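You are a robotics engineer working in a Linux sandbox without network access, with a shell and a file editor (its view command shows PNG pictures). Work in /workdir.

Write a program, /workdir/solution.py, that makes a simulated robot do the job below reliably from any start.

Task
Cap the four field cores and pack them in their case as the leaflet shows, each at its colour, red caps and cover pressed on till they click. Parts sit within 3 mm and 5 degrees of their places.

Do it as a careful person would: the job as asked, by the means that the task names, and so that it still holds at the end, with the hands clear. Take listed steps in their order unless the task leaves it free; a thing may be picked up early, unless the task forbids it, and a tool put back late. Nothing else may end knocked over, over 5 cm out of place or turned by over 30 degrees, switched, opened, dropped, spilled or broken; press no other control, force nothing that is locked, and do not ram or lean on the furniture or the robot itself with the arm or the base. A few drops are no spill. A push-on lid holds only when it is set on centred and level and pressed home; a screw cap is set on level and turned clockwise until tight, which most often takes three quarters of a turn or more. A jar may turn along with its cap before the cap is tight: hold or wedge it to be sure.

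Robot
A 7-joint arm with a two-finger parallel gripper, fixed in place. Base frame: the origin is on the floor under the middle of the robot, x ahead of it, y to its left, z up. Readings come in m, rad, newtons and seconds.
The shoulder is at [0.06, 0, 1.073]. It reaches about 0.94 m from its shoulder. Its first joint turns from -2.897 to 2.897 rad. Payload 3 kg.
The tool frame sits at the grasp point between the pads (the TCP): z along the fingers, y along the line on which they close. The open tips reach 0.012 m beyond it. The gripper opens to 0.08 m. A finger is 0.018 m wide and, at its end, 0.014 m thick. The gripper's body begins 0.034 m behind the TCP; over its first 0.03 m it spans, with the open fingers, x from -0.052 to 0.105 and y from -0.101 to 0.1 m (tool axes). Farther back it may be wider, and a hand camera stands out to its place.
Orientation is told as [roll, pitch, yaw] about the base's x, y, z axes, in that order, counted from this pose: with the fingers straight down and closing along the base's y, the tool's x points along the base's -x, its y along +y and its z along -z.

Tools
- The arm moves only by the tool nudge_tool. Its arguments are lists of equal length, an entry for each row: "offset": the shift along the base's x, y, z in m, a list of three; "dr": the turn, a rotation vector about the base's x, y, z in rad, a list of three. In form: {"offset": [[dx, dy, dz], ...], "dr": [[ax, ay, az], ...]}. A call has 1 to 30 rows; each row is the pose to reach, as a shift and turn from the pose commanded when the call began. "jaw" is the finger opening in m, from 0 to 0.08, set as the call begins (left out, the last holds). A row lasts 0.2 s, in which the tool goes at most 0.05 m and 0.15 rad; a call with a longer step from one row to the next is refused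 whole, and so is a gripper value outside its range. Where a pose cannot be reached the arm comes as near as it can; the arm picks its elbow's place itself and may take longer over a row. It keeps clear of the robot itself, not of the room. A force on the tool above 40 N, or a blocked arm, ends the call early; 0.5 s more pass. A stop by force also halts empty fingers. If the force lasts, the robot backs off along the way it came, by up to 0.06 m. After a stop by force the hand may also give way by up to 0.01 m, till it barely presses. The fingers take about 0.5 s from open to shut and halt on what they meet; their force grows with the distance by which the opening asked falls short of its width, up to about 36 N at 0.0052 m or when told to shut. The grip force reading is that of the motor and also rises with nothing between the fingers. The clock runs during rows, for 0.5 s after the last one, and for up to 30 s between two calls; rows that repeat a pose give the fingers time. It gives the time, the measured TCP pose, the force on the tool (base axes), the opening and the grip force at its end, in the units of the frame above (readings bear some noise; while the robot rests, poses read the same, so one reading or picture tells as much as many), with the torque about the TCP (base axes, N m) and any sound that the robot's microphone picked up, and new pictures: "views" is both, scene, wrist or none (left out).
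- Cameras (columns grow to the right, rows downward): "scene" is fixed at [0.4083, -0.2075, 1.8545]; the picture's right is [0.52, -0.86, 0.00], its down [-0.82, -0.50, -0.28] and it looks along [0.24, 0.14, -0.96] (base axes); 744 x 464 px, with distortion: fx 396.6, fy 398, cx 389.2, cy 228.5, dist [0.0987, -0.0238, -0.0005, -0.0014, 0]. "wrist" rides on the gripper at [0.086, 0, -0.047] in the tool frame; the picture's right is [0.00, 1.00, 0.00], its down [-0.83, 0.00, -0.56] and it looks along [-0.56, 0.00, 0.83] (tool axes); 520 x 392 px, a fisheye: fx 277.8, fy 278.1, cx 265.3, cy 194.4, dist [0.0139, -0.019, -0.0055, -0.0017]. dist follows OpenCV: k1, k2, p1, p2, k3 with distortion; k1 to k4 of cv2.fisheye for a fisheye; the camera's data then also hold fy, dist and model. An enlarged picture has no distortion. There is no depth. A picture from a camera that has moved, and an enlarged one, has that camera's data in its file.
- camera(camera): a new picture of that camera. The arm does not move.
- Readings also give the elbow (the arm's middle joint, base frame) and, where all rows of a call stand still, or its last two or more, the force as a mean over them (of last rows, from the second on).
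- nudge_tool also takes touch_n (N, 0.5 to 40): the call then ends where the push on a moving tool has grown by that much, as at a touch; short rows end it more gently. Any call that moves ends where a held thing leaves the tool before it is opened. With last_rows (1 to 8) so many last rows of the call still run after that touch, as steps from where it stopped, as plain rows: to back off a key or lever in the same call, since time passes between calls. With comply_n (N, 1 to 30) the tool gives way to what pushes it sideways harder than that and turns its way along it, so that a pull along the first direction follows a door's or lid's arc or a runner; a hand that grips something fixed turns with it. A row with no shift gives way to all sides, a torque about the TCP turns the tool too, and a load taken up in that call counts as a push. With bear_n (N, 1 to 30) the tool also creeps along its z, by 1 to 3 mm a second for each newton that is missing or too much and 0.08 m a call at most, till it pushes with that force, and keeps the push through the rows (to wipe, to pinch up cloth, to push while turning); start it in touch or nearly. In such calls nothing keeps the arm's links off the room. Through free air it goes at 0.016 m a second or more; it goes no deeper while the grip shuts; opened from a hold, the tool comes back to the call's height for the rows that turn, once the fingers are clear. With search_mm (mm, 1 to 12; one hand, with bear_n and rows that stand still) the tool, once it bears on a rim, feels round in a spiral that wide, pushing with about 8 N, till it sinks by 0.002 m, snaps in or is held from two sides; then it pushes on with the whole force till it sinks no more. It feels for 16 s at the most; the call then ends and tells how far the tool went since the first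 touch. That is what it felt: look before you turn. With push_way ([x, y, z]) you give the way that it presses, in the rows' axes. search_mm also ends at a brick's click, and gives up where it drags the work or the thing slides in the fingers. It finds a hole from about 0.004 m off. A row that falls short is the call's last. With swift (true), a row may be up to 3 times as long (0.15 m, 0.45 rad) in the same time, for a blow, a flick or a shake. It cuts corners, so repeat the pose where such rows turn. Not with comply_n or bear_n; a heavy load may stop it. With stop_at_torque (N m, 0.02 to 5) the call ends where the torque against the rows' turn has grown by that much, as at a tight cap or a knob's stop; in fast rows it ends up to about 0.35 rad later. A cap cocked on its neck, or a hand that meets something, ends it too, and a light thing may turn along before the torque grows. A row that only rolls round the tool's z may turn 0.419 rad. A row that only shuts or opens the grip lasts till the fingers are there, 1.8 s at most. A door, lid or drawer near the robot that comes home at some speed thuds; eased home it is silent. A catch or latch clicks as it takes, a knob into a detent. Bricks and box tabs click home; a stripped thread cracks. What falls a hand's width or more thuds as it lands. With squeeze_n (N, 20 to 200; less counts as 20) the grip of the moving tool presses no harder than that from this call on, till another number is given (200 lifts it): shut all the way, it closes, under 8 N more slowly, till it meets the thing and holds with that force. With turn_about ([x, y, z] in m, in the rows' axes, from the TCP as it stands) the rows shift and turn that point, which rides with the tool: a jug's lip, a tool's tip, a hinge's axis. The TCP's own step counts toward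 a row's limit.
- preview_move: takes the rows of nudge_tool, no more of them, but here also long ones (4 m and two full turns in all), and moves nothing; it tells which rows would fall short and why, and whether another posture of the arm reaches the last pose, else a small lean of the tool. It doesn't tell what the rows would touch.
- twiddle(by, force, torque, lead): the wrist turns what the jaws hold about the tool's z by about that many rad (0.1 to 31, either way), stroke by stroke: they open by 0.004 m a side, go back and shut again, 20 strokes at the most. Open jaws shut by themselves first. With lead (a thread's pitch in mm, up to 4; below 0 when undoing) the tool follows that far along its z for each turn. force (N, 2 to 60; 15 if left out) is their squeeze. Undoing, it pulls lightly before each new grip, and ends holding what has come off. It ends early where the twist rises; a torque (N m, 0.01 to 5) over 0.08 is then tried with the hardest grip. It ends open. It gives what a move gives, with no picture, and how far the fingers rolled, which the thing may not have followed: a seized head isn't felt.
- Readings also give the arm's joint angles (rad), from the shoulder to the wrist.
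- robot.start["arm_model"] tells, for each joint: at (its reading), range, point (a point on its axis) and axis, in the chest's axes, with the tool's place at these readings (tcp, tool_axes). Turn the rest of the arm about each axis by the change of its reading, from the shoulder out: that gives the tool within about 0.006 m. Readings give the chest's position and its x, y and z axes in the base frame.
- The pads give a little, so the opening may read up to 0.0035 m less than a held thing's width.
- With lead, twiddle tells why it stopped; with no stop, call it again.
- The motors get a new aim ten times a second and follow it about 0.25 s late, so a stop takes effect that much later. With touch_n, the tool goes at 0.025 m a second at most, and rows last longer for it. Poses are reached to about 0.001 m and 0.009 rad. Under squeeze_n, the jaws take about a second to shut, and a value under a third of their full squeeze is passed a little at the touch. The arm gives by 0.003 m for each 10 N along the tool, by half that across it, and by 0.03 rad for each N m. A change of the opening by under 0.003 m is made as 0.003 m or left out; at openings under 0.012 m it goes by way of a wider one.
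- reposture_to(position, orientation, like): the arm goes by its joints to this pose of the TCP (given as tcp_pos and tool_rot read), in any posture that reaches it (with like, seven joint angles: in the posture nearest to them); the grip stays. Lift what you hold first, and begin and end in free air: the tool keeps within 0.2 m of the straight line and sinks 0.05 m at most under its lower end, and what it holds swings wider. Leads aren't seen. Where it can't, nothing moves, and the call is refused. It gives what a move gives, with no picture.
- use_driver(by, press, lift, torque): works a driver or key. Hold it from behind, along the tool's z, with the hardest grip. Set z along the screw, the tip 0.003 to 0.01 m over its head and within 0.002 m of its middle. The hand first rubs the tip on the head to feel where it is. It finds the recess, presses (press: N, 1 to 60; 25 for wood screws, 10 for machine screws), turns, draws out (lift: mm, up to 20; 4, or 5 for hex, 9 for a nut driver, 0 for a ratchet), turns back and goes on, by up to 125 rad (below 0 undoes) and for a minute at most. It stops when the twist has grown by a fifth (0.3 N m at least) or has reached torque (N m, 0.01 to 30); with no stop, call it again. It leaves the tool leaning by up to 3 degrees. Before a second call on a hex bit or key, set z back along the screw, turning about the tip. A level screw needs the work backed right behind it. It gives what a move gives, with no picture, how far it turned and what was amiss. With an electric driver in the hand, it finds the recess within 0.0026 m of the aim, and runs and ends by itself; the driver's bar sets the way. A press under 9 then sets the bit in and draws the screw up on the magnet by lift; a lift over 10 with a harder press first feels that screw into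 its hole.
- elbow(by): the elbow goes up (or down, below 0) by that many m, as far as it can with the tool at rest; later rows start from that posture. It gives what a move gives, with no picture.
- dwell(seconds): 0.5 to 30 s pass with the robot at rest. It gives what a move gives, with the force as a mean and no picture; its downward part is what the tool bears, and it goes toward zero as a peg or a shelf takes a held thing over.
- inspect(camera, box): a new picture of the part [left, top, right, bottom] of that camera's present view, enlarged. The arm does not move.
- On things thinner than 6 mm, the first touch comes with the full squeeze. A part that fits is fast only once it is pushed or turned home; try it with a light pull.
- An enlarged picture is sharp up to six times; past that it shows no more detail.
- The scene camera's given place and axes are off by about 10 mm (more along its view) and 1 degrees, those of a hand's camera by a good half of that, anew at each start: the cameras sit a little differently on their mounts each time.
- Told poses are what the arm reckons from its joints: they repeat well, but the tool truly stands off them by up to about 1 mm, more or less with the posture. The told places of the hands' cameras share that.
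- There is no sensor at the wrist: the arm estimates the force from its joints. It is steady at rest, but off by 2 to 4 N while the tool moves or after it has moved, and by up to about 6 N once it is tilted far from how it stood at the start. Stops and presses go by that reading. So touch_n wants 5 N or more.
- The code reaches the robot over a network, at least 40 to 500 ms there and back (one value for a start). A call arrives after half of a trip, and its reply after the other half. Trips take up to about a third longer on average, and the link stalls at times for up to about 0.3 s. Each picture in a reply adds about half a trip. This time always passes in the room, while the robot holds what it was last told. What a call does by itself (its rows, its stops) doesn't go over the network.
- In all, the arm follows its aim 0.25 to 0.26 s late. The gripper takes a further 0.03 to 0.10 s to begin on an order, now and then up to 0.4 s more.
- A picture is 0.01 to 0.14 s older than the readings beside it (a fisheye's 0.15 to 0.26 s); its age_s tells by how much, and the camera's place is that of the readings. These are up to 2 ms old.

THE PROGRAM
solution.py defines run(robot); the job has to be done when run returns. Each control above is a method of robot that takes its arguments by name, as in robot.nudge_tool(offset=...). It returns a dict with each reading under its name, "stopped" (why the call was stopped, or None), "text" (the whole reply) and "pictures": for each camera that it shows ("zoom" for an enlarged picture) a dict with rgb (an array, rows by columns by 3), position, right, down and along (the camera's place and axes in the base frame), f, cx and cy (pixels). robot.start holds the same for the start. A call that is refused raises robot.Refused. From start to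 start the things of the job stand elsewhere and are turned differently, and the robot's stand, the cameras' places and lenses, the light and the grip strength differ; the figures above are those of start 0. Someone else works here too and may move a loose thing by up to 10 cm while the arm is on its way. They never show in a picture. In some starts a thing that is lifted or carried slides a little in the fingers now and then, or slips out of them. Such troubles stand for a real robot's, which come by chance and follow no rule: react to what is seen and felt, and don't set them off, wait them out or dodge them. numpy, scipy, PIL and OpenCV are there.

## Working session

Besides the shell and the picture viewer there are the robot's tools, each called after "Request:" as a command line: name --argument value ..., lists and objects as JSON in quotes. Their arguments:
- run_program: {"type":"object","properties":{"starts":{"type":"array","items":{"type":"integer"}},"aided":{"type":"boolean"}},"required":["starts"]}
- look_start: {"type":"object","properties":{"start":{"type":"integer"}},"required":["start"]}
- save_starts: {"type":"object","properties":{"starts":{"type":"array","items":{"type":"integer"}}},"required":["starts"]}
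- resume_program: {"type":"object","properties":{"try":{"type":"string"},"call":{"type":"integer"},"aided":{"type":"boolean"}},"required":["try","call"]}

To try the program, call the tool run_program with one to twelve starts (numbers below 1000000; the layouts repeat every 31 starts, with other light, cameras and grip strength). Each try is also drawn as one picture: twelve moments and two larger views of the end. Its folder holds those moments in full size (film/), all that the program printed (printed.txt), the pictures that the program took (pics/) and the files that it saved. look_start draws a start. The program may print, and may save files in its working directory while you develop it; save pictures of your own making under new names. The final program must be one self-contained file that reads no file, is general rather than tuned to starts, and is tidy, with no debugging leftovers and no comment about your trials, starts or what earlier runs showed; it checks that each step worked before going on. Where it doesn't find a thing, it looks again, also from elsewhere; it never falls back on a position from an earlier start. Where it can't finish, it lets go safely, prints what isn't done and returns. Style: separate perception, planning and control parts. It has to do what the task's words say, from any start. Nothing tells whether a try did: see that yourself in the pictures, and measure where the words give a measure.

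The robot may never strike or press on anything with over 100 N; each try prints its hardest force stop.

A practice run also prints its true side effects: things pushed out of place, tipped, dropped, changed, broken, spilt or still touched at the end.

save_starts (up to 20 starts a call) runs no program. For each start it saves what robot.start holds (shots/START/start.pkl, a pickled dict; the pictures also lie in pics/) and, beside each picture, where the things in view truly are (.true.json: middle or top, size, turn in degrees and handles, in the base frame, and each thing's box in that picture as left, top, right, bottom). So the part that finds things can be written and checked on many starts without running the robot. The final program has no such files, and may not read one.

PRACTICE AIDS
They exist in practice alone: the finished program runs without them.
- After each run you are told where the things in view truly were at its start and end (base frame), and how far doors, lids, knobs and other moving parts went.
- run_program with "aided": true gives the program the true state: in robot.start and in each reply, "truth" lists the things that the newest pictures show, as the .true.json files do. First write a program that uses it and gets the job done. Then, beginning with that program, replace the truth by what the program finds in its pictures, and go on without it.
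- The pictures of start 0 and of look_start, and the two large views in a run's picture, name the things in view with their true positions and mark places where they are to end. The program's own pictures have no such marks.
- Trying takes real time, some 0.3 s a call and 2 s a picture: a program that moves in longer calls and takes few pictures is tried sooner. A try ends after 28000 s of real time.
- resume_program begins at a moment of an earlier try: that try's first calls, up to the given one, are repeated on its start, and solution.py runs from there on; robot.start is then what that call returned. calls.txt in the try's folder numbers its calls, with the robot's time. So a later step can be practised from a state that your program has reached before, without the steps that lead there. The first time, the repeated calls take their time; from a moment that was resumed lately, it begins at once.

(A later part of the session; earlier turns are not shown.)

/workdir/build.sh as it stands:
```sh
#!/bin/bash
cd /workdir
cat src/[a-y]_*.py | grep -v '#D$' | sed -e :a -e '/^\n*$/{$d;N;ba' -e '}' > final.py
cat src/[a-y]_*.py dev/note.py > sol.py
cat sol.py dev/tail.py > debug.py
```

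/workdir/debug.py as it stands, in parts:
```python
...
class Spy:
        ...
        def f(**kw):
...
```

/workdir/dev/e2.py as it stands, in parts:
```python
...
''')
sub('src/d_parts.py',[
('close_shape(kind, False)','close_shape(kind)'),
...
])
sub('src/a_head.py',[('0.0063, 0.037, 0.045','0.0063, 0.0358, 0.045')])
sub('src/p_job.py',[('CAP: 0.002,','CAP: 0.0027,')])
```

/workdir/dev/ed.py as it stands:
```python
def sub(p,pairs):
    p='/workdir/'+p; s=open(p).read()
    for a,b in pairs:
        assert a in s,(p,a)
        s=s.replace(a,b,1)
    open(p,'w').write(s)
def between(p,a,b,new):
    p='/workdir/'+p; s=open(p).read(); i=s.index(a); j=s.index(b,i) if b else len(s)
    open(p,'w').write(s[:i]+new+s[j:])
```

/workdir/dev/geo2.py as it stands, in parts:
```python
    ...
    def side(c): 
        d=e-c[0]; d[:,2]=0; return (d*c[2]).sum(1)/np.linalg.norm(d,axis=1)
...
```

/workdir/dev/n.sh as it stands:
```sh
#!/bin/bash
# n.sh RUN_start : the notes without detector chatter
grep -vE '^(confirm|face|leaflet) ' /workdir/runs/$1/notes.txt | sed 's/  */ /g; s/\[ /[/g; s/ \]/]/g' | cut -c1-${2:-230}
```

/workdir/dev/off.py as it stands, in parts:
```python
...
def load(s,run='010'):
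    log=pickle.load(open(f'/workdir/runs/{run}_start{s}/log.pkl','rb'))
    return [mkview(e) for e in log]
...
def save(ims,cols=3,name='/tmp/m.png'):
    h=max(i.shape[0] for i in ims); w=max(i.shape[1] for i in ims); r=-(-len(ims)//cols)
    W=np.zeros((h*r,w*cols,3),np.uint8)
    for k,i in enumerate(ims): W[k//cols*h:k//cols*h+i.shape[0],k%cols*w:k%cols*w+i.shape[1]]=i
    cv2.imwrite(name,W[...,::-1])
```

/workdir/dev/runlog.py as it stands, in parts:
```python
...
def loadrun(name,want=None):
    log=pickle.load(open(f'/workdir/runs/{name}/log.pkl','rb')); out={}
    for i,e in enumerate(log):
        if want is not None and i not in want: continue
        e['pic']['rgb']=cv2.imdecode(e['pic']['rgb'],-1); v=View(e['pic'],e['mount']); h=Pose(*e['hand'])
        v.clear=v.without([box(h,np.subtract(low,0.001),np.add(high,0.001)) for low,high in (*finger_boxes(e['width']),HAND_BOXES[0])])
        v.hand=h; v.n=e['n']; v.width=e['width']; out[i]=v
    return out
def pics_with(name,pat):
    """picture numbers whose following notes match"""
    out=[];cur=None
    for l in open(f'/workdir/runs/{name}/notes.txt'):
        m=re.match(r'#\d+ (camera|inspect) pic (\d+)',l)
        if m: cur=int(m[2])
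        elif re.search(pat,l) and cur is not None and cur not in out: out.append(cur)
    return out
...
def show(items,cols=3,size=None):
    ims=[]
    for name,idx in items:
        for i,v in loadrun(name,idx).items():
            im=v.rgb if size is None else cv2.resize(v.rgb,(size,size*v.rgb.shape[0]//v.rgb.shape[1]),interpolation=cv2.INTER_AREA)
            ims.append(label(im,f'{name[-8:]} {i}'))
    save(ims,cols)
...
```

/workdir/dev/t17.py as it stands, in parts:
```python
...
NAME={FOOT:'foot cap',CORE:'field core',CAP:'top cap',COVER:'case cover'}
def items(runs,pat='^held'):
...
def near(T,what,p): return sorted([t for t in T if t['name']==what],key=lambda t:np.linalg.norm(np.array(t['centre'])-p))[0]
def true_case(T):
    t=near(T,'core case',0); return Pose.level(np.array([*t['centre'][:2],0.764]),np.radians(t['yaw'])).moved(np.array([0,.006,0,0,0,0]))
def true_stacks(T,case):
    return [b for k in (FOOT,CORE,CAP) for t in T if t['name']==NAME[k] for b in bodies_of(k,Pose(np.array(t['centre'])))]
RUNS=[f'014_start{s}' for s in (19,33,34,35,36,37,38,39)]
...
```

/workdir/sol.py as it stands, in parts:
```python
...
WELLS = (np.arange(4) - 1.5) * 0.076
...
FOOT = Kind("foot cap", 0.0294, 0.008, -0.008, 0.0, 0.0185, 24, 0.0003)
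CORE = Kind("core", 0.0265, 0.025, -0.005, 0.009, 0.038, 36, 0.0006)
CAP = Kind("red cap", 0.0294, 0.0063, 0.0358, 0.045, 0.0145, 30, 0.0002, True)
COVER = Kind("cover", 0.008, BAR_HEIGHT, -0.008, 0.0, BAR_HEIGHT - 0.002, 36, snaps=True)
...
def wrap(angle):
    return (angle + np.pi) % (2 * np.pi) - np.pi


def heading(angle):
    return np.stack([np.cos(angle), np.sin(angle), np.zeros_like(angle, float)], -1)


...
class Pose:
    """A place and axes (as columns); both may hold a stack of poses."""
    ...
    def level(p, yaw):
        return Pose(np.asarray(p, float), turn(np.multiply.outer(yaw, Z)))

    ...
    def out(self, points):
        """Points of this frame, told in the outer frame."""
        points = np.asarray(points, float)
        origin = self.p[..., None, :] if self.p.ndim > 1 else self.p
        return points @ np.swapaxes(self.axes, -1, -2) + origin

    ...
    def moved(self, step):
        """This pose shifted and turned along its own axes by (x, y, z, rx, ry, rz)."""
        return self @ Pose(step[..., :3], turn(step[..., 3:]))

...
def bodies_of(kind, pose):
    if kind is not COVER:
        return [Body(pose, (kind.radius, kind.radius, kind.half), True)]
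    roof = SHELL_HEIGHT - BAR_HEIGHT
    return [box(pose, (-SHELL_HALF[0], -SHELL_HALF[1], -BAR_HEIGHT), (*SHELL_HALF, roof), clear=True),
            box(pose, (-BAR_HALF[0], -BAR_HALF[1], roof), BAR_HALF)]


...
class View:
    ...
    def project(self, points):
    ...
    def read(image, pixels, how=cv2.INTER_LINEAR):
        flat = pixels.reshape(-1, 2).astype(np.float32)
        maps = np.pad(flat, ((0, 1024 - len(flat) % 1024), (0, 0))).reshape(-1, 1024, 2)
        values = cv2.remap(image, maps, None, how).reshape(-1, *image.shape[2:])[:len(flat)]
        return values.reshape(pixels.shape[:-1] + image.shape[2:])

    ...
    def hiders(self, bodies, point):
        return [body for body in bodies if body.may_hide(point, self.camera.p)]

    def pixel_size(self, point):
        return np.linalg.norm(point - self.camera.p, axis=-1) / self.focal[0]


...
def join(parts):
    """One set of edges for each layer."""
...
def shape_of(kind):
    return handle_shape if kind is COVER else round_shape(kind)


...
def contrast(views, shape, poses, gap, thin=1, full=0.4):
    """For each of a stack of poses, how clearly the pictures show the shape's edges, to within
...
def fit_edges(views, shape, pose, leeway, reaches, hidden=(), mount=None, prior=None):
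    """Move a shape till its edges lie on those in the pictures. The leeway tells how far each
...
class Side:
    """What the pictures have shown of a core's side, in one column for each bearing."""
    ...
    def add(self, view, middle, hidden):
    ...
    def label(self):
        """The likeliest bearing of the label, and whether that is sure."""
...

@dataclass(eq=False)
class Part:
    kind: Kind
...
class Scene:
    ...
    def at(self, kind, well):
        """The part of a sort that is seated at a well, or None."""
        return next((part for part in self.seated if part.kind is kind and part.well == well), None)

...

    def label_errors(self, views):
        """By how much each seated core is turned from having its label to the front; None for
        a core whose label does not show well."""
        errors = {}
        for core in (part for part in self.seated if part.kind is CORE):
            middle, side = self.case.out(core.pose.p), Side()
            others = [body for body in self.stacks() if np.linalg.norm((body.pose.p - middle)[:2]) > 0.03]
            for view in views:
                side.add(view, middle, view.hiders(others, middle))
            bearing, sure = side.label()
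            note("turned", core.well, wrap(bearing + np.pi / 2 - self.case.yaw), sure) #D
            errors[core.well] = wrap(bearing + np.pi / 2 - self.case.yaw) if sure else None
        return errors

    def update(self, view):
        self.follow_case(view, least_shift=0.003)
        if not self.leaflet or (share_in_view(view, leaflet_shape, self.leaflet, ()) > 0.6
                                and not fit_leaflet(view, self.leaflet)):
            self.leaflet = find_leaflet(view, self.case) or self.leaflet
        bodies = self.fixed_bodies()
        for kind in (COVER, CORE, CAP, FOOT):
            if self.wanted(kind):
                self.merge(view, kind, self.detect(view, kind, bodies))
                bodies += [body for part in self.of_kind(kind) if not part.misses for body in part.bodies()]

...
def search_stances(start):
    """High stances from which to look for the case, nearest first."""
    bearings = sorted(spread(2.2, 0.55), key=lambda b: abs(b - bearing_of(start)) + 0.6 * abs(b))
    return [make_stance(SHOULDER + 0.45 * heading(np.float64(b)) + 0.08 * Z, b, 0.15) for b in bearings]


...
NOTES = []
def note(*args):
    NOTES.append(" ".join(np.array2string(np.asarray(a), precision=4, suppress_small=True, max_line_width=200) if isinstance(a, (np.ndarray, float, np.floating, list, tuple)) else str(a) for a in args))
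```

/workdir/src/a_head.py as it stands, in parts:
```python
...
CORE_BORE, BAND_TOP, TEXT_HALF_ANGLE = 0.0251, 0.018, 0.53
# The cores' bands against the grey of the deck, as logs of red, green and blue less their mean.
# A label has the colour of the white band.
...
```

Request:
run_program --starts '[38,37,23,26,29,30,15,20]' --aided true

```text
start 38: the program ran to its end; ended at 953 s after 476 calls; force stops 0; side effects: none; picture: runs/015_start38/film.png
truly, at the start (base frame, m): foot cap middle [0.31, 0.566, 0.748], turned -58.0 degrees; field core middle [0.156, 0.536, 0.765], turned -141.0 degrees; foot cap middle [0.208, 0.649, 0.748], turned 126.0 degrees; field core middle [0.608, 0.156, 0.765], turned 74.0 degrees; foot cap middle [0.493, 0.69, 0.748], turned -53.0 degrees; field core middle [0.684, 0.078, 0.765], turned -150.0 degrees; foot cap middle [0.369, 0.72, 0.748], turned -168.0 degrees; field core middle [0.272, 0.483, 0.765], turned -145.0 degrees; top cap middle [0.682, 0.26, 0.746], turned 52.0 degrees; top cap middle [0.741, 0.149, 0.746], turned 68.0 degrees; top cap middle [0.779, 0.284, 0.746], turned -25.0 degrees; top cap middle [0.84, 0.206, 0.746], turned -24.0 degrees; case cover middle [0.624, 0.521, 0.786], turned -45.0 degrees; core case middle [0.508, 0.409, 0.752], turned -45.0 degrees
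truly, at the end (base frame, m): foot cap middle [0.593, 0.333, 0.764], turned -128.0 degrees; field core middle [0.432, 0.493, 0.784], turned -49.0 degrees; foot cap middle [0.485, 0.441, 0.764], turned -146.0 degrees; field core middle [0.485, 0.442, 0.784], turned -90.0 degrees; foot cap middle [0.432, 0.494, 0.764], turned -171.0 degrees; field core middle [0.54, 0.387, 0.784], turned -46.0 degrees; foot cap middle [0.54, 0.387, 0.764], turned -124.0 degrees; field core middle [0.593, 0.333, 0.784], turned -45.0 degrees; top cap middle [0.682, 0.26, 0.746], turned 52.0 degrees; top cap middle [0.741, 0.149, 0.746], turned 68.0 degrees; top cap middle [0.779, 0.284, 0.746], turned -25.0 degrees; top cap middle [0.84, 0.206, 0.746], turned -24.0 degrees; case cover middle [0.624, 0.521, 0.786], turned -45.0 degrees; core case middle [0.508, 0.41, 0.752], turned -45.0 degrees; leaflet middle [0.723, 0.713, 0.873], turned -45.0 degrees
Trying again: a foot cap slipped out of the fingers.
Trying again: a label did not face the front.
Trying again: a label did not face the front.
Trying again: a label did not face the front.
Trying again: a label did not face the front.
Trying again: a label did not face the front.
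Trying again: a label did not face the front.
Trying again: a label did not face the front.
Trying again: a label did not face the front.
Trying again: a label did not face the front.
Trying again: a label did not face the front.
Trying again: a label did not face the front.
Stopped: a label did not face the front. Not done: label check, red cap 4, red cap 3, red cap 2, red cap 1, last label check, case check, cover.

start 37: the program ran to its end; ended at 923 s after 499 calls; force stops 0; side effects: none; picture: runs/015_start37/film.png
truly, at the start (base frame, m): foot cap middle [0.279, 0.664, 0.748], turned -30.0 degrees; field core middle [0.112, 0.651, 0.765], turned 43.0 degrees; foot cap middle [0.198, 0.705, 0.748], turned 44.0 degrees; field core middle [0.537, 0.214, 0.765], turned -18.0 degrees; foot cap middle [0.434, 0.712, 0.748], turned -4.0 degrees; field core middle [0.639, 0.143, 0.765], turned 139.0 degrees; foot cap middle [0.26, 0.8, 0.748], turned 40.0 degrees; field core middle [0.198, 0.561, 0.765], turned 44.0 degrees; top cap middle [0.622, 0.263, 0.746], turned 52.0 degrees; top cap middle [0.735, 0.081, 0.746], turned 142.0 degrees; top cap middle [0.732, 0.28, 0.746], turned -177.0 degrees; top cap middle [0.878, 0.317, 0.746], turned -139.0 degrees; case cover middle [0.597, 0.524, 0.786], turned -50.0 degrees; core case middle [0.473, 0.445, 0.752], turned -45.0 degrees
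truly, at the end (base frame, m): foot cap middle [0.557, 0.368, 0.764], turned -99.0 degrees; field core middle [0.395, 0.53, 0.784], turned -93.0 degrees; foot cap middle [0.504, 0.422, 0.764], turned -52.0 degrees; field core middle [0.45, 0.475, 0.784], turned -41.0 degrees; foot cap middle [0.396, 0.53, 0.764], turned -74.0 degrees; field core middle [0.504, 0.422, 0.784], turned -90.0 degrees; foot cap middle [0.45, 0.475, 0.764], turned -96.0 degrees; field core middle [0.557, 0.367, 0.784], turned -49.0 degrees; top cap middle [0.622, 0.263, 0.746], turned 52.0 degrees; top cap middle [0.735, 0.081, 0.746], turned 142.0 degrees; top cap middle [0.732, 0.28, 0.746], turned -177.0 degrees; top cap middle [0.878, 0.317, 0.746], turned -139.0 degrees; case cover middle [0.597, 0.524, 0.786], turned -50.0 degrees; core case middle [0.473, 0.444, 0.752], turned -45.0 degrees; leaflet middle [0.736, 0.705, 0.873], turned -37.0 degrees
Trying again: a foot cap slipped out of the fingers.
Trying again: a label did not face the front.
Trying again: a label did not face the front.
Trying again: a label did not face the front.
Trying again: a label did not face the front.
Trying again: a label did not face the front.
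Trying again: a label did not face the front.
Trying again: a label did not face the front.
Trying again: a label did not face the front.
Trying again: a label did not face the front.
Trying again: a label did not face the front.
Trying again: a label did not face the front.
Stopped: a label did not face the front. Not done: label check, red cap 4, red cap 3, red cap 2, red cap 1, last label check, case check, cover.

start 23: the program ran to its end; ended at 1209 s after 696 calls; force stops 0; side effects: none; picture: runs/015_start23/film.png
truly, at the start (base frame, m): foot cap middle [0.378, 0.591, 0.748], turned -49.0 degrees; field core middle [0.274, 0.637, 0.765], turned -51.0 degrees; foot cap middle [0.204, 0.732, 0.748], turned -176.0 degrees; field core middle [0.578, 0.255, 0.765], turned -51.0 degrees; foot cap middle [0.435, 0.664, 0.748], turned -55.0 degrees; field core middle [0.65, 0.175, 0.765], turned -78.0 degrees; foot cap middle [0.345, 0.716, 0.748], turned -130.0 degrees; field core middle [0.3, 0.552, 0.765], turned -63.0 degrees; top cap middle [0.687, 0.268, 0.746], turned 67.0 degrees; top cap middle [0.771, 0.204, 0.746], turned 12.0 degrees; top cap middle [0.8, 0.324, 0.746], turned 36.0 degrees; top cap middle [0.92, 0.184, 0.746], turned -159.0 degrees; case cover middle [0.636, 0.547, 0.786], turned -48.0 degrees
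truly, at the end (base frame, m): foot cap middle [0.629, 0.369, 0.764], turned -151.0 degrees; field core middle [0.469, 0.532, 0.784], turned 127.0 degrees; foot cap middle [0.575, 0.423, 0.764], turned 153.0 degrees; field core middle [0.522, 0.475, 0.784], turned -92.0 degrees; foot cap middle [0.522, 0.476, 0.764], turned 50.0 degrees; field core middle [0.575, 0.423, 0.784], turned 148.0 degrees; foot cap middle [0.469, 0.531, 0.764], turned -155.0 degrees; field core middle [0.629, 0.37, 0.784], turned 166.0 degrees; top cap middle [0.687, 0.268, 0.746], turned 67.0 degrees; top cap middle [0.771, 0.204, 0.746], turned 12.0 degrees; top cap middle [0.8, 0.324, 0.746], turned 36.0 degrees; top cap middle [0.92, 0.184, 0.746], turned -159.0 degrees; case cover middle [0.636, 0.547, 0.786], turned -48.0 degrees; core case middle [0.544, 0.445, 0.752], turned -45.0 degrees; leaflet middle [0.82, 0.691, 0.873], turned -47.0 degrees
Trying again: a label did not face the front.
Trying again: a label did not face the front.
Trying again: a label did not face the front.
Trying again: a label did not face the front.
Trying again: a label did not face the front.
Trying again: a label did not face the front.
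Trying again: a label did not face the front.
Trying again: a label did not face the front.
Trying again: a label did not face the front.
Trying again: a label did not face the front.
Trying again: a label did not face the front.
Stopped: a label did not face the front. Not done: label check, red cap 4, red cap 3, red cap 2, red cap 1, last label check, case check, cover.

start 26: the program ran to its end; ended at 267 s after 136 calls; force stops 0; side effects: none; picture: runs/015_start26/film.png
truly, at the start (base frame, m): foot cap middle [0.379, 0.547, 0.748], turned -82.0 degrees; field core middle [0.25, 0.573, 0.765], turned -103.0 degrees; foot cap middle [0.326, 0.653, 0.748], turned 103.0 degrees; field core middle [0.695, 0.127, 0.765], turned -30.0 degrees; foot cap middle [0.471, 0.642, 0.748], turned 73.0 degrees; field core middle [0.794, 0.048, 0.765], turned 147.0 degrees; foot cap middle [0.519, 0.741, 0.748], turned 30.0 degrees; field core middle [0.325, 0.449, 0.765], turned 31.0 degrees; top cap middle [0.613, 0.208, 0.746], turned 26.0 degrees; top cap middle [0.736, 0.232, 0.746], turned -132.0 degrees; top cap middle [0.842, 0.34, 0.746], turned 53.0 degrees; top cap middle [0.874, 0.129, 0.746], turned 153.0 degrees; case cover middle [0.683, 0.507, 0.786], turned -47.0 degrees; core case middle [0.579, 0.409, 0.752], turned -45.0 degrees
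truly, at the end (base frame, m): foot cap middle [0.664, 0.333, 0.764], turned -143.0 degrees; field core middle [0.25, 0.573, 0.765], turned -103.0 degrees; foot cap middle [0.61, 0.387, 0.764], turned 65.0 degrees; field core middle [0.695, 0.127, 0.765], turned -30.0 degrees; foot cap middle [0.556, 0.44, 0.764], turned 96.0 degrees; field core middle [0.794, 0.048, 0.765], turned 147.0 degrees; foot cap middle [0.519, 0.741, 0.748], turned 30.0 degrees; field core middle [0.325, 0.449, 0.765], turned 31.0 degrees; top cap middle [0.613, 0.208, 0.746], turned 26.0 degrees; top cap middle [0.736, 0.232, 0.746], turned -132.0 degrees; top cap middle [0.842, 0.34, 0.746], turned 53.0 degrees; top cap middle [0.874, 0.129, 0.746], turned 153.0 degrees; case cover middle [0.683, 0.507, 0.786], turned -47.0 degrees; core case middle [0.579, 0.409, 0.752], turned -45.0 degrees; leaflet middle [0.894, 0.587, 0.873], turned -37.0 degrees
Trying again: a foot cap has moved.
Trying again: a foot cap has moved.
Trying again: a foot cap has moved.
Trying again: a foot cap has moved.
Trying again: a foot cap has moved.
Trying again: a foot cap has moved.
Trying again: a foot cap has moved.
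Trying again: a foot cap has moved.
Trying again: a foot cap has moved.
Trying again: a foot cap has moved.
Trying again: a foot cap has moved.
Stopped: a foot cap has moved. Not done: foot cap 1, core 4, core 3, core 2, core 1, label check, red cap 4, red cap 3, red cap 2, red cap 1, last label check, case check, cover.

start 29: the program ran to its end; ended at 963 s after 519 calls; force stops 0; side effects: none; picture: runs/015_start29/film.png
truly, at the start (base frame, m): foot cap middle [0.361, 0.46, 0.748], turned -44.0 degrees; field core middle [0.289, 0.512, 0.765], turned -95.0 degrees; foot cap middle [0.444, 0.66, 0.748], turned 48.0 degrees; field core middle [0.61, 0.049, 0.765], turned -20.0 degrees; foot cap middle [0.441, 0.545, 0.748], turned -31.0 degrees; field core middle [0.733, -0.031, 0.765], turned -39.0 degrees; foot cap middle [0.331, 0.608, 0.748], turned -67.0 degrees; field core middle [0.341, 0.356, 0.765], turned -37.0 degrees; top cap middle [0.717, 0.098, 0.746], turned 43.0 degrees; top cap middle [0.836, -0.003, 0.746], turned -45.0 degrees; top cap middle [0.787, 0.176, 0.746], turned 41.0 degrees; top cap middle [0.916, 0.2, 0.746], turned -58.0 degrees; case cover middle [0.63, 0.423, 0.786], turned -48.0 degrees; core case middle [0.544, 0.303, 0.752], turned -45.0 degrees
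truly, at the end (base frame, m): foot cap middle [0.629, 0.226, 0.764], turned -29.0 degrees; field core middle [0.468, 0.388, 0.784], turned -46.0 degrees; foot cap middle [0.468, 0.388, 0.764], turned 118.0 degrees; field core middle [0.522, 0.333, 0.784], turned -47.0 degrees; foot cap middle [0.522, 0.333, 0.764], turned -109.0 degrees; field core middle [0.574, 0.279, 0.784], turned -46.0 degrees; foot cap middle [0.575, 0.28, 0.764], turned -63.0 degrees; field core middle [0.629, 0.226, 0.784], turned 123.0 degrees; top cap middle [0.717, 0.098, 0.746], turned 43.0 degrees; top cap middle [0.836, -0.003, 0.746], turned -45.0 degrees; top cap middle [0.787, 0.176, 0.746], turned 41.0 degrees; top cap middle [0.916, 0.2, 0.746], turned -58.0 degrees; case cover middle [0.63, 0.423, 0.786], turned -48.0 degrees; core case middle [0.544, 0.303, 0.752], turned -45.0 degrees; leaflet middle [0.774, 0.55, 0.873], turned -49.0 degrees
Trying again: a label did not face the front.
Trying again: a label did not face the front.
Trying again: a label did not face the front.
Trying again: a label did not face the front.
Trying again: a label did not face the front.
Trying again: a label did not face the front.
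Trying again: a label did not face the front.
Trying again: a label did not face the front.
Trying again: a label did not face the front.
Trying again: a label did not face the front.
Trying again: a label did not face the front.
Stopped: a label did not face the front. Not done: label check, red cap 4, red cap 3, red cap 2, red cap 1, last label check, case check, cover.

start 30: the program ran to its end; ended at 208 s after 141 calls; force stops 0; side effects: none; picture: runs/015_start30/film.png
truly, at the start (base frame, m): foot cap middle [0.353, 0.578, 0.748], turned -27.0 degrees; field core middle [0.188, 0.667, 0.765], turned -114.0 degrees; foot cap middle [0.305, 0.706, 0.748], turned -75.0 degrees; field core middle [0.662, 0.184, 0.765], turned -88.0 degrees; foot cap middle [0.444, 0.683, 0.748], turned -74.0 degrees; field core middle [0.804, 0.118, 0.765], turned 91.0 degrees; foot cap middle [0.411, 0.811, 0.748], turned -138.0 degrees; field core middle [0.331, 0.456, 0.765], turned 114.0 degrees; top cap middle [0.704, 0.29, 0.746], turned -40.0 degrees; top cap middle [0.769, 0.229, 0.746], turned 39.0 degrees; top cap middle [0.824, 0.373, 0.746], turned -139.0 degrees; top cap middle [0.885, 0.265, 0.746], turned 54.0 degrees; case cover middle [0.654, 0.535, 0.786], turned -51.0 degrees; core case middle [0.544, 0.445, 0.752], turned -45.0 degrees
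truly, at the end (base frame, m): foot cap middle [0.628, 0.368, 0.764], turned -27.0 degrees; field core middle [0.188, 0.667, 0.765], turned -114.0 degrees; foot cap middle [0.574, 0.423, 0.764], turned -83.0 degrees; field core middle [0.662, 0.184, 0.765], turned -88.0 degrees; foot cap middle [0.52, 0.476, 0.764], turned -51.0 degrees; field core middle [0.804, 0.118, 0.765], turned 91.0 degrees; foot cap middle [0.411, 0.811, 0.748], turned -138.0 degrees; field core middle [0.331, 0.456, 0.765], turned 114.0 degrees; top cap middle [0.704, 0.29, 0.746], turned -40.0 degrees; top cap middle [0.769, 0.229, 0.746], turned 39.0 degrees; top cap middle [0.824, 0.373, 0.746], turned -139.0 degrees; top cap middle [0.885, 0.265, 0.746], turned 54.0 degrees; case cover middle [0.654, 0.535, 0.786], turned -51.0 degrees; leaflet middle [0.74, 0.746, 0.873], turned -40.0 degrees
Trying again: a foot cap has moved.
Trying again: a foot cap has moved.
Trying again: a foot cap has moved.
Trying again: a foot cap has moved.
Trying again: a foot cap has moved.
Trying again: a foot cap has moved.
Trying again: a foot cap has moved.
Trying again: a foot cap has moved.
Trying again: a foot cap has moved.
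Trying again: a foot cap has moved.
Trying again: a foot cap has moved.
Stopped: a foot cap has moved. Not done: foot cap 1, core 4, core 3, core 2, core 1, label check, red cap 4, red cap 3, red cap 2, red cap 1, last label check, case check, cover.

start 15: the program ran to its end; ended at 1112 s after 611 calls; force stops 0; side effects: none; picture: runs/015_start15/film.png
truly, at the start (base frame, m): foot cap middle [0.185, 0.576, 0.748], turned -47.0 degrees; field core middle [0.079, 0.617, 0.765], turned 43.0 degrees; foot cap middle [0.159, 0.692, 0.748], turned -43.0 degrees; field core middle [0.44, 0.245, 0.765], turned -50.0 degrees; foot cap middle [0.278, 0.666, 0.748], turned 37.0 degrees; field core middle [0.492, 0.166, 0.765], turned -100.0 degrees; foot cap middle [0.266, 0.774, 0.748], turned 133.0 degrees; field core middle [0.208, 0.461, 0.765], turned -24.0 degrees; top cap middle [0.564, 0.216, 0.746], turned -50.0 degrees; top cap middle [0.793, 0.232, 0.746], turned 5.0 degrees; top cap middle [0.682, 0.389, 0.746], turned 57.0 degrees; top cap middle [0.665, 0.287, 0.746], turned 54.0 degrees; case cover middle [0.521, 0.532, 0.786], turned -46.0 degrees; core case middle [0.402, 0.445, 0.752], turned -45.0 degrees
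truly, at the end (base frame, m): foot cap middle [0.488, 0.369, 0.764], turned -26.0 degrees; field core middle [0.327, 0.529, 0.784], turned 174.0 degrees; foot cap middle [0.434, 0.421, 0.764], turned -176.0 degrees; field core middle [0.38, 0.476, 0.784], turned 129.0 degrees; foot cap middle [0.379, 0.476, 0.764], turned 0.0 degrees; field core middle [0.435, 0.421, 0.784], turned 129.0 degrees; foot cap middle [0.327, 0.529, 0.764], turned -137.0 degrees; field core middle [0.487, 0.369, 0.784], turned -45.0 degrees; top cap middle [0.564, 0.216, 0.746], turned -50.0 degrees; top cap middle [0.793, 0.232, 0.746], turned 5.0 degrees; top cap middle [0.682, 0.389, 0.746], turned 57.0 degrees; top cap middle [0.665, 0.287, 0.746], turned 54.0 degrees; case cover middle [0.521, 0.532, 0.786], turned -46.0 degrees; core case middle [0.403, 0.445, 0.752], turned -45.0 degrees; leaflet middle [0.662, 0.662, 0.873], turned -48.0 degrees
Trying again: a foot cap has moved.
Trying again: a foot cap is not where it was.
Trying again: a label did not face the front.
Trying again: a label did not face the front.
Trying again: a label did not face the front.
Trying again: a label did not face the front.
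Trying again: a label did not face the front.
Trying again: a label did not face the front.
Trying again: a label did not face the front.
Trying again: a label did not face the front.
Trying again: a label did not face the front.
Trying again: a label did not face the front.
Trying again: a label did not face the front.
Stopped: a label did not face the front. Not done: label check, red cap 4, red cap 3, red cap 2, red cap 1, last label check, case check, cover.

start 20: the program ran to its end; ended at 1080 s after 543 calls; force stops 0; side effects: none; picture: runs/015_start20/film.png
truly, at the start (base frame, m): foot cap middle [0.327, 0.545, 0.748], turned 48.0 degrees; field core middle [0.206, 0.502, 0.765], turned 78.0 degrees; foot cap middle [0.186, 0.602, 0.748], turned -51.0 degrees; field core middle [0.573, 0.094, 0.765], turned -88.0 degrees; foot cap middle [0.441, 0.651, 0.748], turned 32.0 degrees; field core middle [0.731, -0.01, 0.765], turned 122.0 degrees; foot cap middle [0.286, 0.637, 0.748], turned -56.0 degrees; field core middle [0.348, 0.307, 0.765], turned 83.0 degrees; top cap middle [0.62, 0.166, 0.746], turned 45.0 degrees; top cap middle [0.725, 0.12, 0.746], turned 73.0 degrees; top cap middle [0.687, 0.247, 0.746], turned -55.0 degrees; top cap middle [0.75, 0.315, 0.746], turned 41.0 degrees; case cover middle [0.565, 0.471, 0.786], turned -45.0 degrees; core case middle [0.473, 0.374, 0.752], turned -45.0 degrees
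truly, at the end (base frame, m): foot cap middle [0.557, 0.298, 0.764], turned 27.0 degrees; field core middle [0.397, 0.46, 0.784], turned 126.0 degrees; foot cap middle [0.504, 0.351, 0.764], turned -37.0 degrees; field core middle [0.449, 0.406, 0.784], turned 127.0 degrees; foot cap middle [0.396, 0.46, 0.764], turned -161.0 degrees; field core middle [0.504, 0.351, 0.784], turned -46.0 degrees; foot cap middle [0.45, 0.405, 0.764], turned -97.0 degrees; field core middle [0.558, 0.298, 0.784], turned -45.0 degrees; top cap middle [0.62, 0.166, 0.746], turned 45.0 degrees; top cap middle [0.725, 0.12, 0.746], turned 73.0 degrees; top cap middle [0.687, 0.247, 0.746], turned -55.0 degrees; top cap middle [0.75, 0.315, 0.746], turned 41.0 degrees; case cover middle [0.565, 0.471, 0.786], turned -45.0 degrees; core case middle [0.473, 0.374, 0.752], turned -45.0 degrees; leaflet middle [0.782, 0.578, 0.873], turned -42.0 degrees
Trying again: a label did not face the front.
Trying again: a label did not face the front.
Trying again: a label did not face the front.
Trying again: a label did not face the front.
Trying again: a label did not face the front.
Trying again: a label did not face the front.
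Trying again: a label did not face the front.
Trying again: a label did not face the front.
Trying again: a label did not face the front.
Trying again: a label did not face the front.
Trying again: a label did not face the front.
Stopped: a label did not face the front. Not done: label check, red cap 4, red cap 3, red cap 2, red cap 1, last label check, case check, cover.
```

```bash
cd /workdir; for s in 38 37 23 29 15 20; do dev/n.sh 015_start$s | grep "^turned" | head -4 | tr '\n' ';'; echo; done; for s in 26 30; do dev/n.sh 015_start$s | grep -E "^(loose|grasp foot)" | tail -4; done; cd dev; python3 - <<'E'
from runlog import *
it=[]
for s in (38,23):
    i=pics_with(f'015_start{s}','^turned')[0]; it.append((f'015_start{s}',[i-1,i]))
for s in (26,30):
    i=pics_with(f'015_start{s}','^loose')[-1]; it.append((f'015_start{s}',[i]))
show(it,3)
E
```

```text
turned 3 0.053 True;turned 2 0.0181 True;turned 1 0.2275 False;turned 0 0.1228 False;
turned 3 0.0533 True;turned 2 0.5594 False;turned 1 0.0533 False;turned 0 0.547 False;
turned 3 -0.0333 False;turned 2 0.246 False;turned 1 0.595 False;turned 0 0.7172 False;
turned 3 -0.0516 False;turned 2 0.5942 False;turned 1 0.6291 False;turned 0 0.0531 False;
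turned 3 0.0344 True;turned 2 -0.0528 False;turned 1 0.1217 False;turned 0 0.017 True;
turned 3 0.0355 True;turned 2 -0.0343 False;turned 1 0.0879 False;turned 0 0.0355 False;
grasp foot cap [0.5187 0.7409 0.758 0.4243 -0.4243 3.927] 0.0148 False
grasp foot cap [0.5187 0.7409 0.758 0.4243 -0.4243 3.927] 0.0148 False
grasp foot cap [0.5189 0.7411 0.758 0.4243 -0.4243 3.927] 0.0148 False
loose foot cap [-0.0013 -0.0015 -0.] 0.5455 88
grasp foot cap [0.4092 0.8111 0.7586 0.5891 -0.2747 4.2761] 0.0166 False
grasp foot cap [0.4092 0.8111 0.7586 0.5891 -0.2747 4.2761] 0.0166 False
grasp foot cap [0.4096 0.8113 0.7586 0.5891 -0.2747 4.2761] 0.0166 False
loose foot cap [-0.0014 -0.0015 -0.] 0.2955 88
```

View /tmp/m.png

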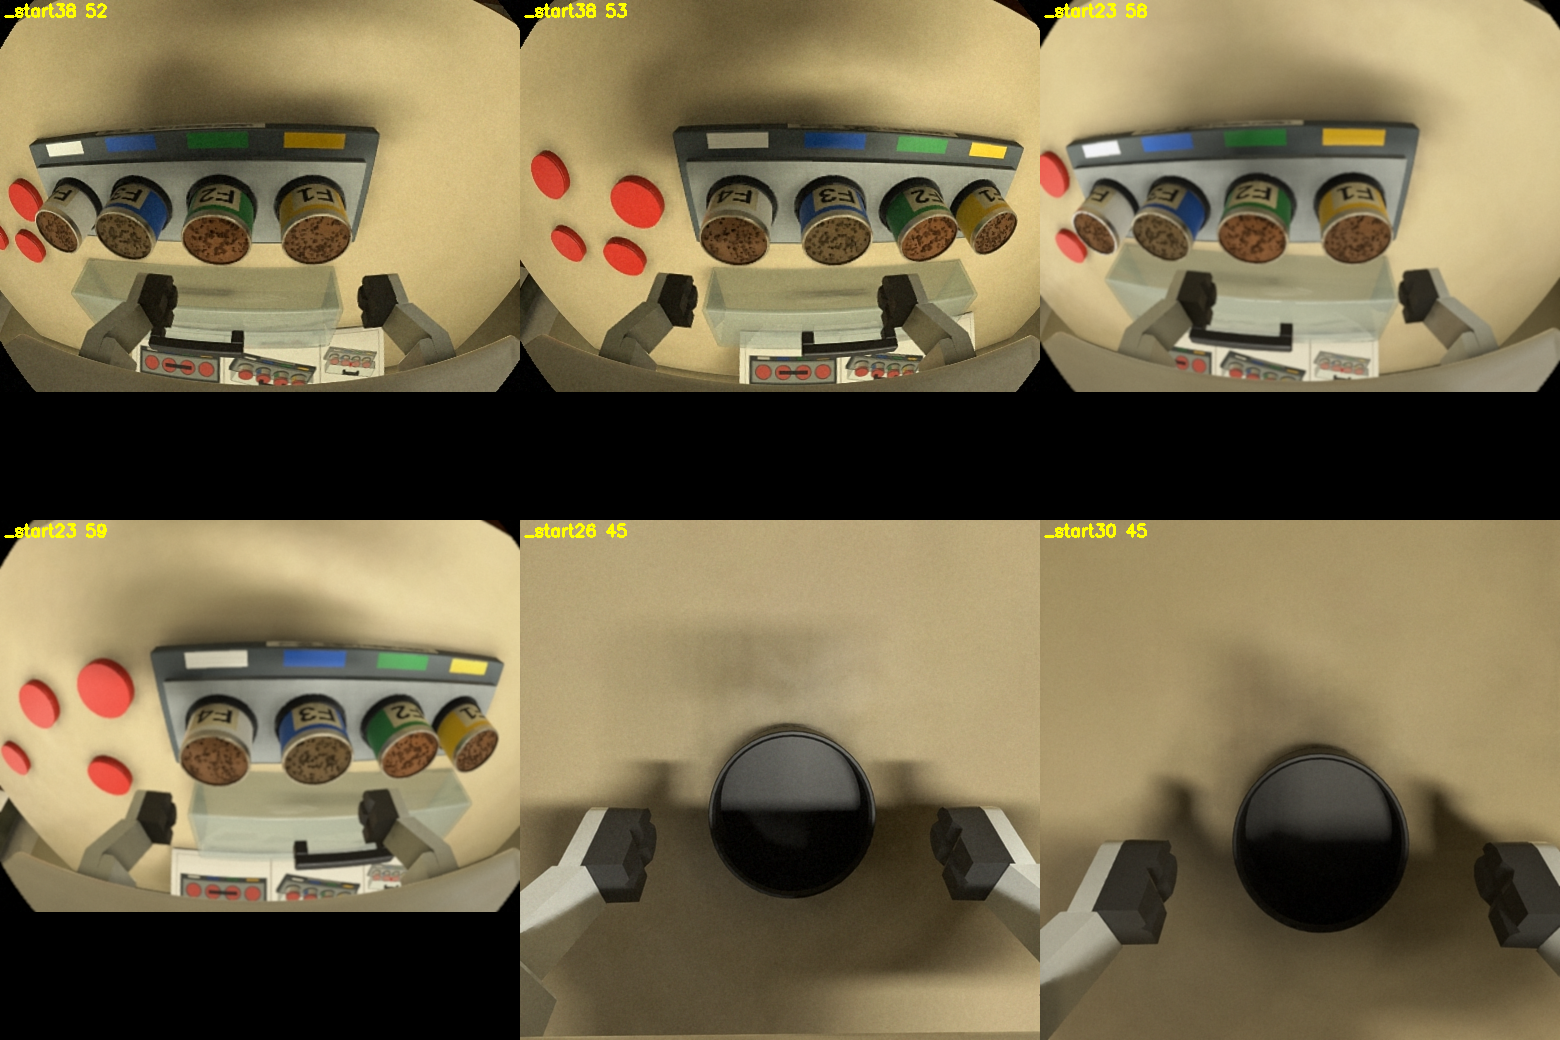

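```bash
cd /workdir/dev; cat > t29.py <<'E'
from t17 import *
import sol
R15=[f'015_start{s}' for s in (38,37,23,26,29,30,15,20)]
R={}; seen=set()
for name,i,v,kind,took,T in items(RUNS+R15,'^loose'):
    t=near(T,NAME[kind],v.hand.p); p=np.array(t['centre'])
    l=[x for x in open(f'/workdir/runs/{name}/notes.txt').read().split(f'inspect pic {i} \n')[1].split('\n')][0]
    pose=Pose.level([*p[:2],0.7403+kind.half],np.radians(t['yaw']))
    others=[b for k in (FOOT,CORE,CAP) for x in T if x['name']==NAME[k] and x is not t for b in bodies_of(k,Pose(np.array(x['centre'])))]
    fit=fit_edges([v],shape_of(kind),pose,(0.01,0.01,0,0,0,0.1*(kind is COVER)),(0.005,0.003,0.002,0.002),v.hiders(others,pose.p))
    c=contrast([v],shape_of(kind),fit.pose.moved(np.zeros((1,6))),0.0015,full=0.15)[0]
    bad=[]
    for d in ((.012,0),(0,.012),(-.009,-.009),(.03,0)):
        f2=fit_edges([v],shape_of(kind),pose.moved(np.array([*d,0,0,0,0])),(0.01,0.01,0,0,0,0.1*(kind is COVER)),(0.005,0.003,0.002,0.002))
        if np.linalg.norm(f2.pose.p-pose.moved(np.array([*d,0,0,0,0])).p)<0.005: bad.append(contrast([v],shape_of(kind),f2.pose.moved(np.zeros((1,6))),0.0015,full=0.15)[0])
    R.setdefault(kind.name,[]).append((fit.support,c,max(bad,default=0)))
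    if (c<0.7 or fit.support<0.55) and (name,kind) not in seen: print(name,i,l,round(fit.support,2),round(c,2)); seen.add((name,kind))
for k,x in R.items(): print(k,len(x),'\n',np.percentile(x,[0,5,50,95,100],axis=0).T.round(2))
E
python3 t29.py
```

```text
015_start23 49 loose core [-0.0006  0.0002 -0.    ] 0.622 164 0.43 0.93
015_start26 23 loose foot cap [-0.0013 -0.0018 -0.    ] 0.5341 88 0.52 0.54
015_start30 23 loose foot cap [-0.0007 -0.003  -0.    ] 0.5455 88 0.49 0.5
015_start15 11 loose foot cap [-0.0033 -0.0002 -0.    ] 0.0682 88 0.07 0.06
foot cap 99 
 [[ 0.07  0.41  0.95  1.    1.  ]
 [ 0.06  0.42  1.    1.    1.  ]
 [-0.24 -0.    0.34  0.56  0.63]]
core 59 
 [[0.43 0.6  0.69 0.81 0.86]
 [0.74 0.82 0.97 1.   1.  ]
 [0.15 0.23 0.35 0.58 0.73]]
red cap 37 
 [[ 0.84  0.88  0.98  1.    1.  ]
 [ 1.    1.    1.    1.    1.  ]
 [-0.01  0.01  0.17  0.3   0.4 ]]
cover 9 
 [[0.88 0.9  0.95 0.96 0.97]
 [1.   1.   1.   1.   1.  ]
 [0.18 0.23 0.78 0.86 0.86]]
```

```bash
cd /workdir/dev; cat > t30.py <<'E'
from t17 import *
import sol
ims=[]
for s in (38,23,29,20):
    name=f'015_start{s}'; i=pics_with(name,'^turned')[0]; V=loadrun(name,[i-1,i]); T=pickle.load(open(f'/workdir/runs/{name}/log.pkl','rb'))[i]['truth']
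    case=true_case(T); row=[]
    for w in range(4):
        v=V[i-1 if w<2 else i]; f=fit_edges([v],case_shape,case,(0.004,0.004,0.001,0,0,0.02),(0.005,0.003,0.002,0.001),true_stacks(T,case))
        t=near(T,'field core',case.out([WELLS[w],0,0])); p=np.array(t['centre'])+f.pose.p-case.p
        b=np.radians(t['yaw'])-np.pi/2+np.radians(np.linspace(-70,70,281)); hs=np.linspace(0.025,-0.016,124)
        im=v.read(v.rgb,v.project(p+CORE.radius*heading(b)+hs[:,None,None]*Z)); im=(255*(im/255.)**.7).astype(np.uint8)
        for h in (-0.01,0,0.01): im[np.argmin(abs(hs-h)),::6]=255
        im[::4,140]=255; ims.append(im)
save(ims,4)
E
python3 t30.py
```

```text
(no output)
```

View /tmp/m.png

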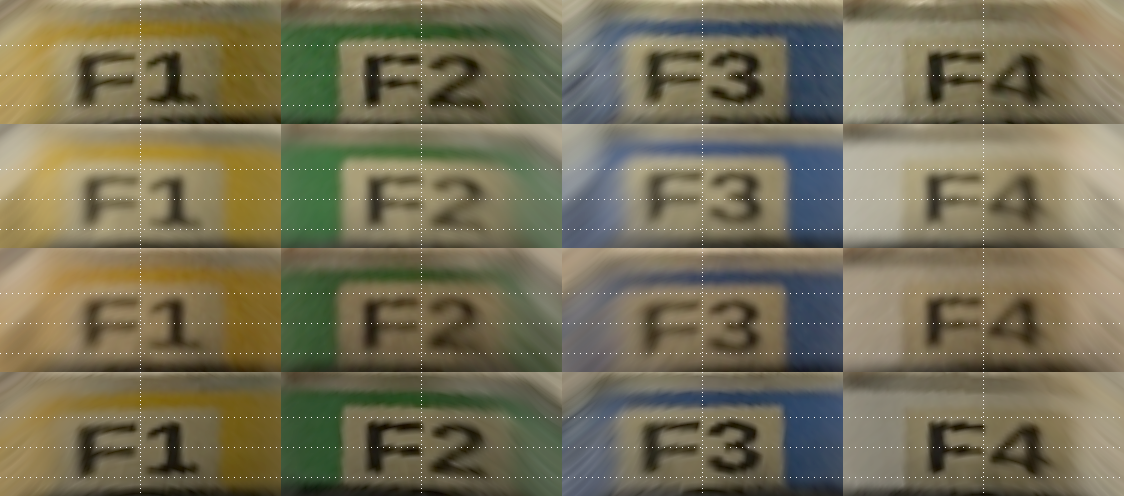

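```bash
cd /workdir/dev; cat > t31.py <<'E'
from t17 import *
import sol
ims=[]
for s in (38,23,29,20):
    name=f'015_start{s}'; i=pics_with(name,'^turned')[0]; V=loadrun(name,[i-1,i]); T=pickle.load(open(f'/workdir/runs/{name}/log.pkl','rb'))[i]['truth']
    case=true_case(T)
    f=fit_edges(list(V.values()),case_shape,case,(0.004,0.004,0.001,0,0,0.02),(0.005,0.003,0.002,0.001),true_stacks(T,case))
    for w in range(4):
        t=near(T,'field core',case.out([WELLS[w],0,0])); p=np.array(t['centre'])+f.pose.p-case.p; side=Side()
        others=[b for b in true_stacks(T,case) if np.linalg.norm((b.pose.p-p)[:2])>0.03]
        for v in V.values(): side.add(v,p,v.hiders(others,p))
        b,sure=side.label(); k=int(round((t['yaw']-90)/2)); value=side.colours.max(2)+10
        ink=np.clip((1-value.min(0)/value.max(0)-0.14)/0.2,0,1)*(side.grain<0.003)
        print(s,w,round(np.degrees(wrap(b+np.pi/2-np.radians(t['yaw']))),1),sure,''.join('.' if not side.grain[j%180]<0.003 else str(min(9,int(ink[j%180]*10))) for j in range(k-42,k+43)))
E
python3 t31.py; cd ..; dev/n.sh 015_start23 | grep -B12 -m1 "^turned" | cut -c1-150
```

```text
38 0 4.0 False .......................45899999999999999934799999999999999999987645666765678998766665
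38 1 11.0 False ..........000000000000231002999999999999999599999999999999999999998877788899887766666
38 2 1.0 True 22111100000000000000000055434999999999999991999999999999998233346432100111000........
38 3 3.0 True 0000000000001100000002356725999999999999995699999999999999975........................
23 0 6.0 False .......................34459999999999999722258999999999989999987666665555555556666666
23 1 5.0 False ..........000000000000245545699999999999996349999999999999888876445445554443333322222
23 2 12.0 False 2222110111000011122212399989899999999956899999999987899999999987899999987788.........
23 3 -1.0 False 001111111000001112234568888699999999767877899999999999999988.........................
29 0 7.0 False ..........................89999999767788746879999999999999999988766665556788877777767
29 1 35.0 False ..........000011000014777669999999899999723499999999999999999999999999998667777767666
29 2 1.0 True 00001122111110012222222444445999999999996125999999999999974322202232212332111........
29 3 -1.0 False 1122333222333344445556799997999999999989989999999999999999999........................
20 0 3.6 False .........................899999999999999934899999999999998698889999999887776666667888
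20 1 5.0 False .........2222333444432446577999999999999997799999999999999999985444566677777777788888
20 2 -1.0 False 0000000000000011123433898999999999999999991599999999999999998746897667778988.........
20 3 4.0 True 0000100000111222223345699995599999999999999889999999999999999........................
#201 inspect pic 57 
case [-0. 0.0001 -0.0001] 0.0002 1. 88
seated core [-0.0001 0.0011 -0.] 0.77 100
route 0.02 0.8936 2
#202 t326 3 {} -> [0.468 0.5304 0.8936] [-0.002 0.002 2.355] w 0.08 F [1. -1. 2.] 
#203 t330 18 {} -> [0.4612 0.4712 0.8936] [0.004 -0.003 0.784] w 0.08 F [1. 0. 2.] 
#204 camera pic 58 
case [0.0003 0.0006 -0.0002] 0.0011 0.8415 164
route 0.02 0.8936 2
#205 t333 7 {} -> [0.5689 0.3627 0.8936] [0.004 -0.003 0.784] w 0.08 F [2. -1. 3.] 
#206 camera pic 59 
case [0.0001 0.0013 0.0002] 0.002 0.8735 166
turned 3 -0.0333 False
```

```bash
cd /workdir/dev; cat > e3.py <<'E'
from ed import *
sub('src/d_parts.py',[('''@dataclass(eq=False)
class Part:''','''def label_turn(view, core):
    """By how much a core is turned from a pose, going by the F on its label, or None."""
    step, limit = np.radians(0.5), np.radians(32)

    def sheet(bearings, heights):
        return np.meshgrid(np.arange(bearings[0], bearings[1], step), np.arange(*heights, 0.0005))

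    bearing, height = sheet(LETTER_BEARINGS, (-0.0105, 0.0095))
    letter = np.any([(bearing > a) & (bearing < b) & (height > low) & (height < high)
                     for a, b, low, high in LETTER_STROKES], 0)
    bearing, height = sheet(np.add(LETTER_BEARINGS, (-limit, limit)), (-0.012, 0.011))
    points = CORE.radius * heading(bearing - np.pi / 2) + height[..., None] * Z
    dark = -np.log(view.read(view.smooth, view.project(core.out(points))).max(2) + 10)
    match = cv2.matchTemplate(dark, cv2.GaussianBlur(np.float32(letter), (0, 0), 2), cv2.TM_CCOEFF_NORMED)
    _, score, _, (column, _) = cv2.minMaxLoc(match)
    note("letter", column * step - limit, score) #D
    return column * step - limit if score > 0.6 else None


@dataclass(eq=False)
class Part:''')])
between('src/d_parts.py','    def label_errors','    def update','''    def label_errors(self, views):
        """For each well, by how much its core is turned from having its label to the front."""
        errors = {}
        for well in range(len(WELLS)):
            core = self.case @ Pose(self.at(CORE, well).pose.p)
            errors[well] = label_turn(min(views, key=lambda view: view.pixel_size(core.p)), core)
        return errors

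''')
sub('src/a_head.py',[('''# The cores' bands''','''# The F on a label: the bearings round it, and its strokes as (from, to, low, high).
LETTER_BEARINGS = (-0.63, 0.0)
LETTER_STROKES = ((-0.51, -0.39, -0.0095, 0.008), (-0.51, -0.08, 0.005, 0.008), (-0.51, -0.09, -0.0025, 0.0005))
# The cores' bands''')])
E
python3 e3.py; cd ..; ./build.sh; cd dev; cat > t32.py <<'E'
from t17 import *
import sol
A=[]
for s in (38,37,23,29,15,20):
    name=f'015_start{s}'; I=pics_with(name,'^turned'); V=loadrun(name,I+[i-1 for i in I]); log=pickle.load(open(f'/workdir/runs/{name}/log.pkl','rb'))
    for i in I:
        T=log[i]['truth']; case=true_case(T)
        for w in range(4):
            v=V[i-1 if w<2 else i]; f=fit_edges([v],case_shape,case,(0.004,0.004,0.001,0,0,0.02),(0.005,0.003,0.002,0.001),true_stacks(T,case))
            t=near(T,'field core',case.out([WELLS[w],0,0])); p=np.array(t['centre'])+f.pose.p-case.p
            label_turn(v,Pose.level(p,case.yaw)); e,sc=map(float,sol.NOTES[-1].split()[1:])
            A.append((s,w,np.degrees(wrap(np.radians(t['yaw'])-case.yaw)),np.degrees(e),sc))
A=np.array(A); inr=abs(A[:,2])<30
for w in range(4):
    m=inr&(A[:,1]==w); d=A[m,3]-A[m,2]; print(w,m.sum(),'err',np.percentile(d,[0,10,50,90,100]).round(1),'score',np.percentile(A[m,4],[0,10,50,100]).round(2))
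m=abs(A[:,2])>36; print('out of range',m.sum(),np.percentile(A[m,4],[50,90,99,100]).round(2)); print(A[m][np.argsort(-A[m,4])[:6]].round(2))
E
python3 t32.py
```

```text
0 22 err [-3.  -1.9  0.5  2.5  3. ] score [0.8  0.82 0.86 0.91]
1 25 err [-1.   0.2  1.5  2.5  3. ] score [0.86 0.87 0.9  0.93]
2 51 err [-2.  -1.5  1.   3.   3.5] score [0.81 0.85 0.88 0.91]
3 45 err [0.  0.5 1.5 2.5 4. ] score [0.85 0.88 0.9  0.92]
out of range 143 [0.06 0.47 0.54 0.54]
[[ 29.     3.   -47.     1.     0.54]
 [ 20.     3.   -46.     0.5    0.54]
 [ 20.     3.   -45.     2.5    0.54]
 [ 38.     0.   -43.    -3.     0.53]
 [ 15.     3.   -49.    -3.     0.53]
 [ 15.     0.   -49.    -7.     0.52]]
```

```bash
cd /workdir/dev; sed -i 's/            label_turn(v,Pose.level(p,case.yaw));/            m=measure_seated(v,CORE,Pose(np.array([*p[:2],f.pose.p[2]+0.02]))); p=m.p if m else (print("no fit") or p)\n            label_turn(v,Pose.level(p,case.yaw));/' t32.py; cat >> t32.py <<'E'
for s in (38,37,23,29,15,20):
    m=inr&(A[:,0]==s); d=A[m,3]-A[m,2]; print(s,[ (round(d[A[m,1]==w].mean(),1),round(d[A[m,1]==w].std(),1)) for w in range(4)])
E
python3 t32.py 2>&1 | sed 's/np.float64//g'
```

```text
0 22 err [-0.5 -0.   1.   1.   1.5] score [0.79 0.82 0.87 0.9 ]
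1 25 err [0.5 0.7 1.  1.5 1.5] score [0.85 0.87 0.9  0.93]
2 51 err [-0.   0.5  0.5  1.   1. ] score [0.82 0.86 0.88 0.91]
3 45 err [0.  1.  1.5 1.5 2. ] score [0.85 0.88 0.91 0.92]
out of range 143 [0.02 0.47 0.54 0.55]
[[ 29.     3.   -47.     0.     0.55]
 [ 20.     3.   -45.     1.5    0.54]
 [ 20.     3.   -46.     1.5    0.54]
 [ 38.     0.   -43.    -3.     0.53]
 [ 15.     3.   -49.    -2.     0.53]
 [ 29.     3.   -54.    -7.5    0.52]]
38 [((1.0), (0.0)), ((1.0), (0.4)), ((0.8), (0.2)), ((1.4), (0.2))]
37 [((0.9), (0.5)), ((1.0), (0.0)), ((0.7), (0.2)), ((1.0), (0.1))]
23 [((0.2), (0.3)), ((1.2), (0.2)), ((0.8), (0.3)), ((1.0), (0.0))]
29 [((0.2), (0.7)), ((0.9), (0.2)), ((0.5), (0.1)), ((0.5), (0.5))]
15 [((0.7), (0.2)), ((1.5), (0.0)), ((0.4), (0.3)), ((1.4), (0.2))]
20 [((0.7), (0.3)), ((0.8), (0.2)), ((0.5), (0.3)), ((1.4), (0.3))]
```

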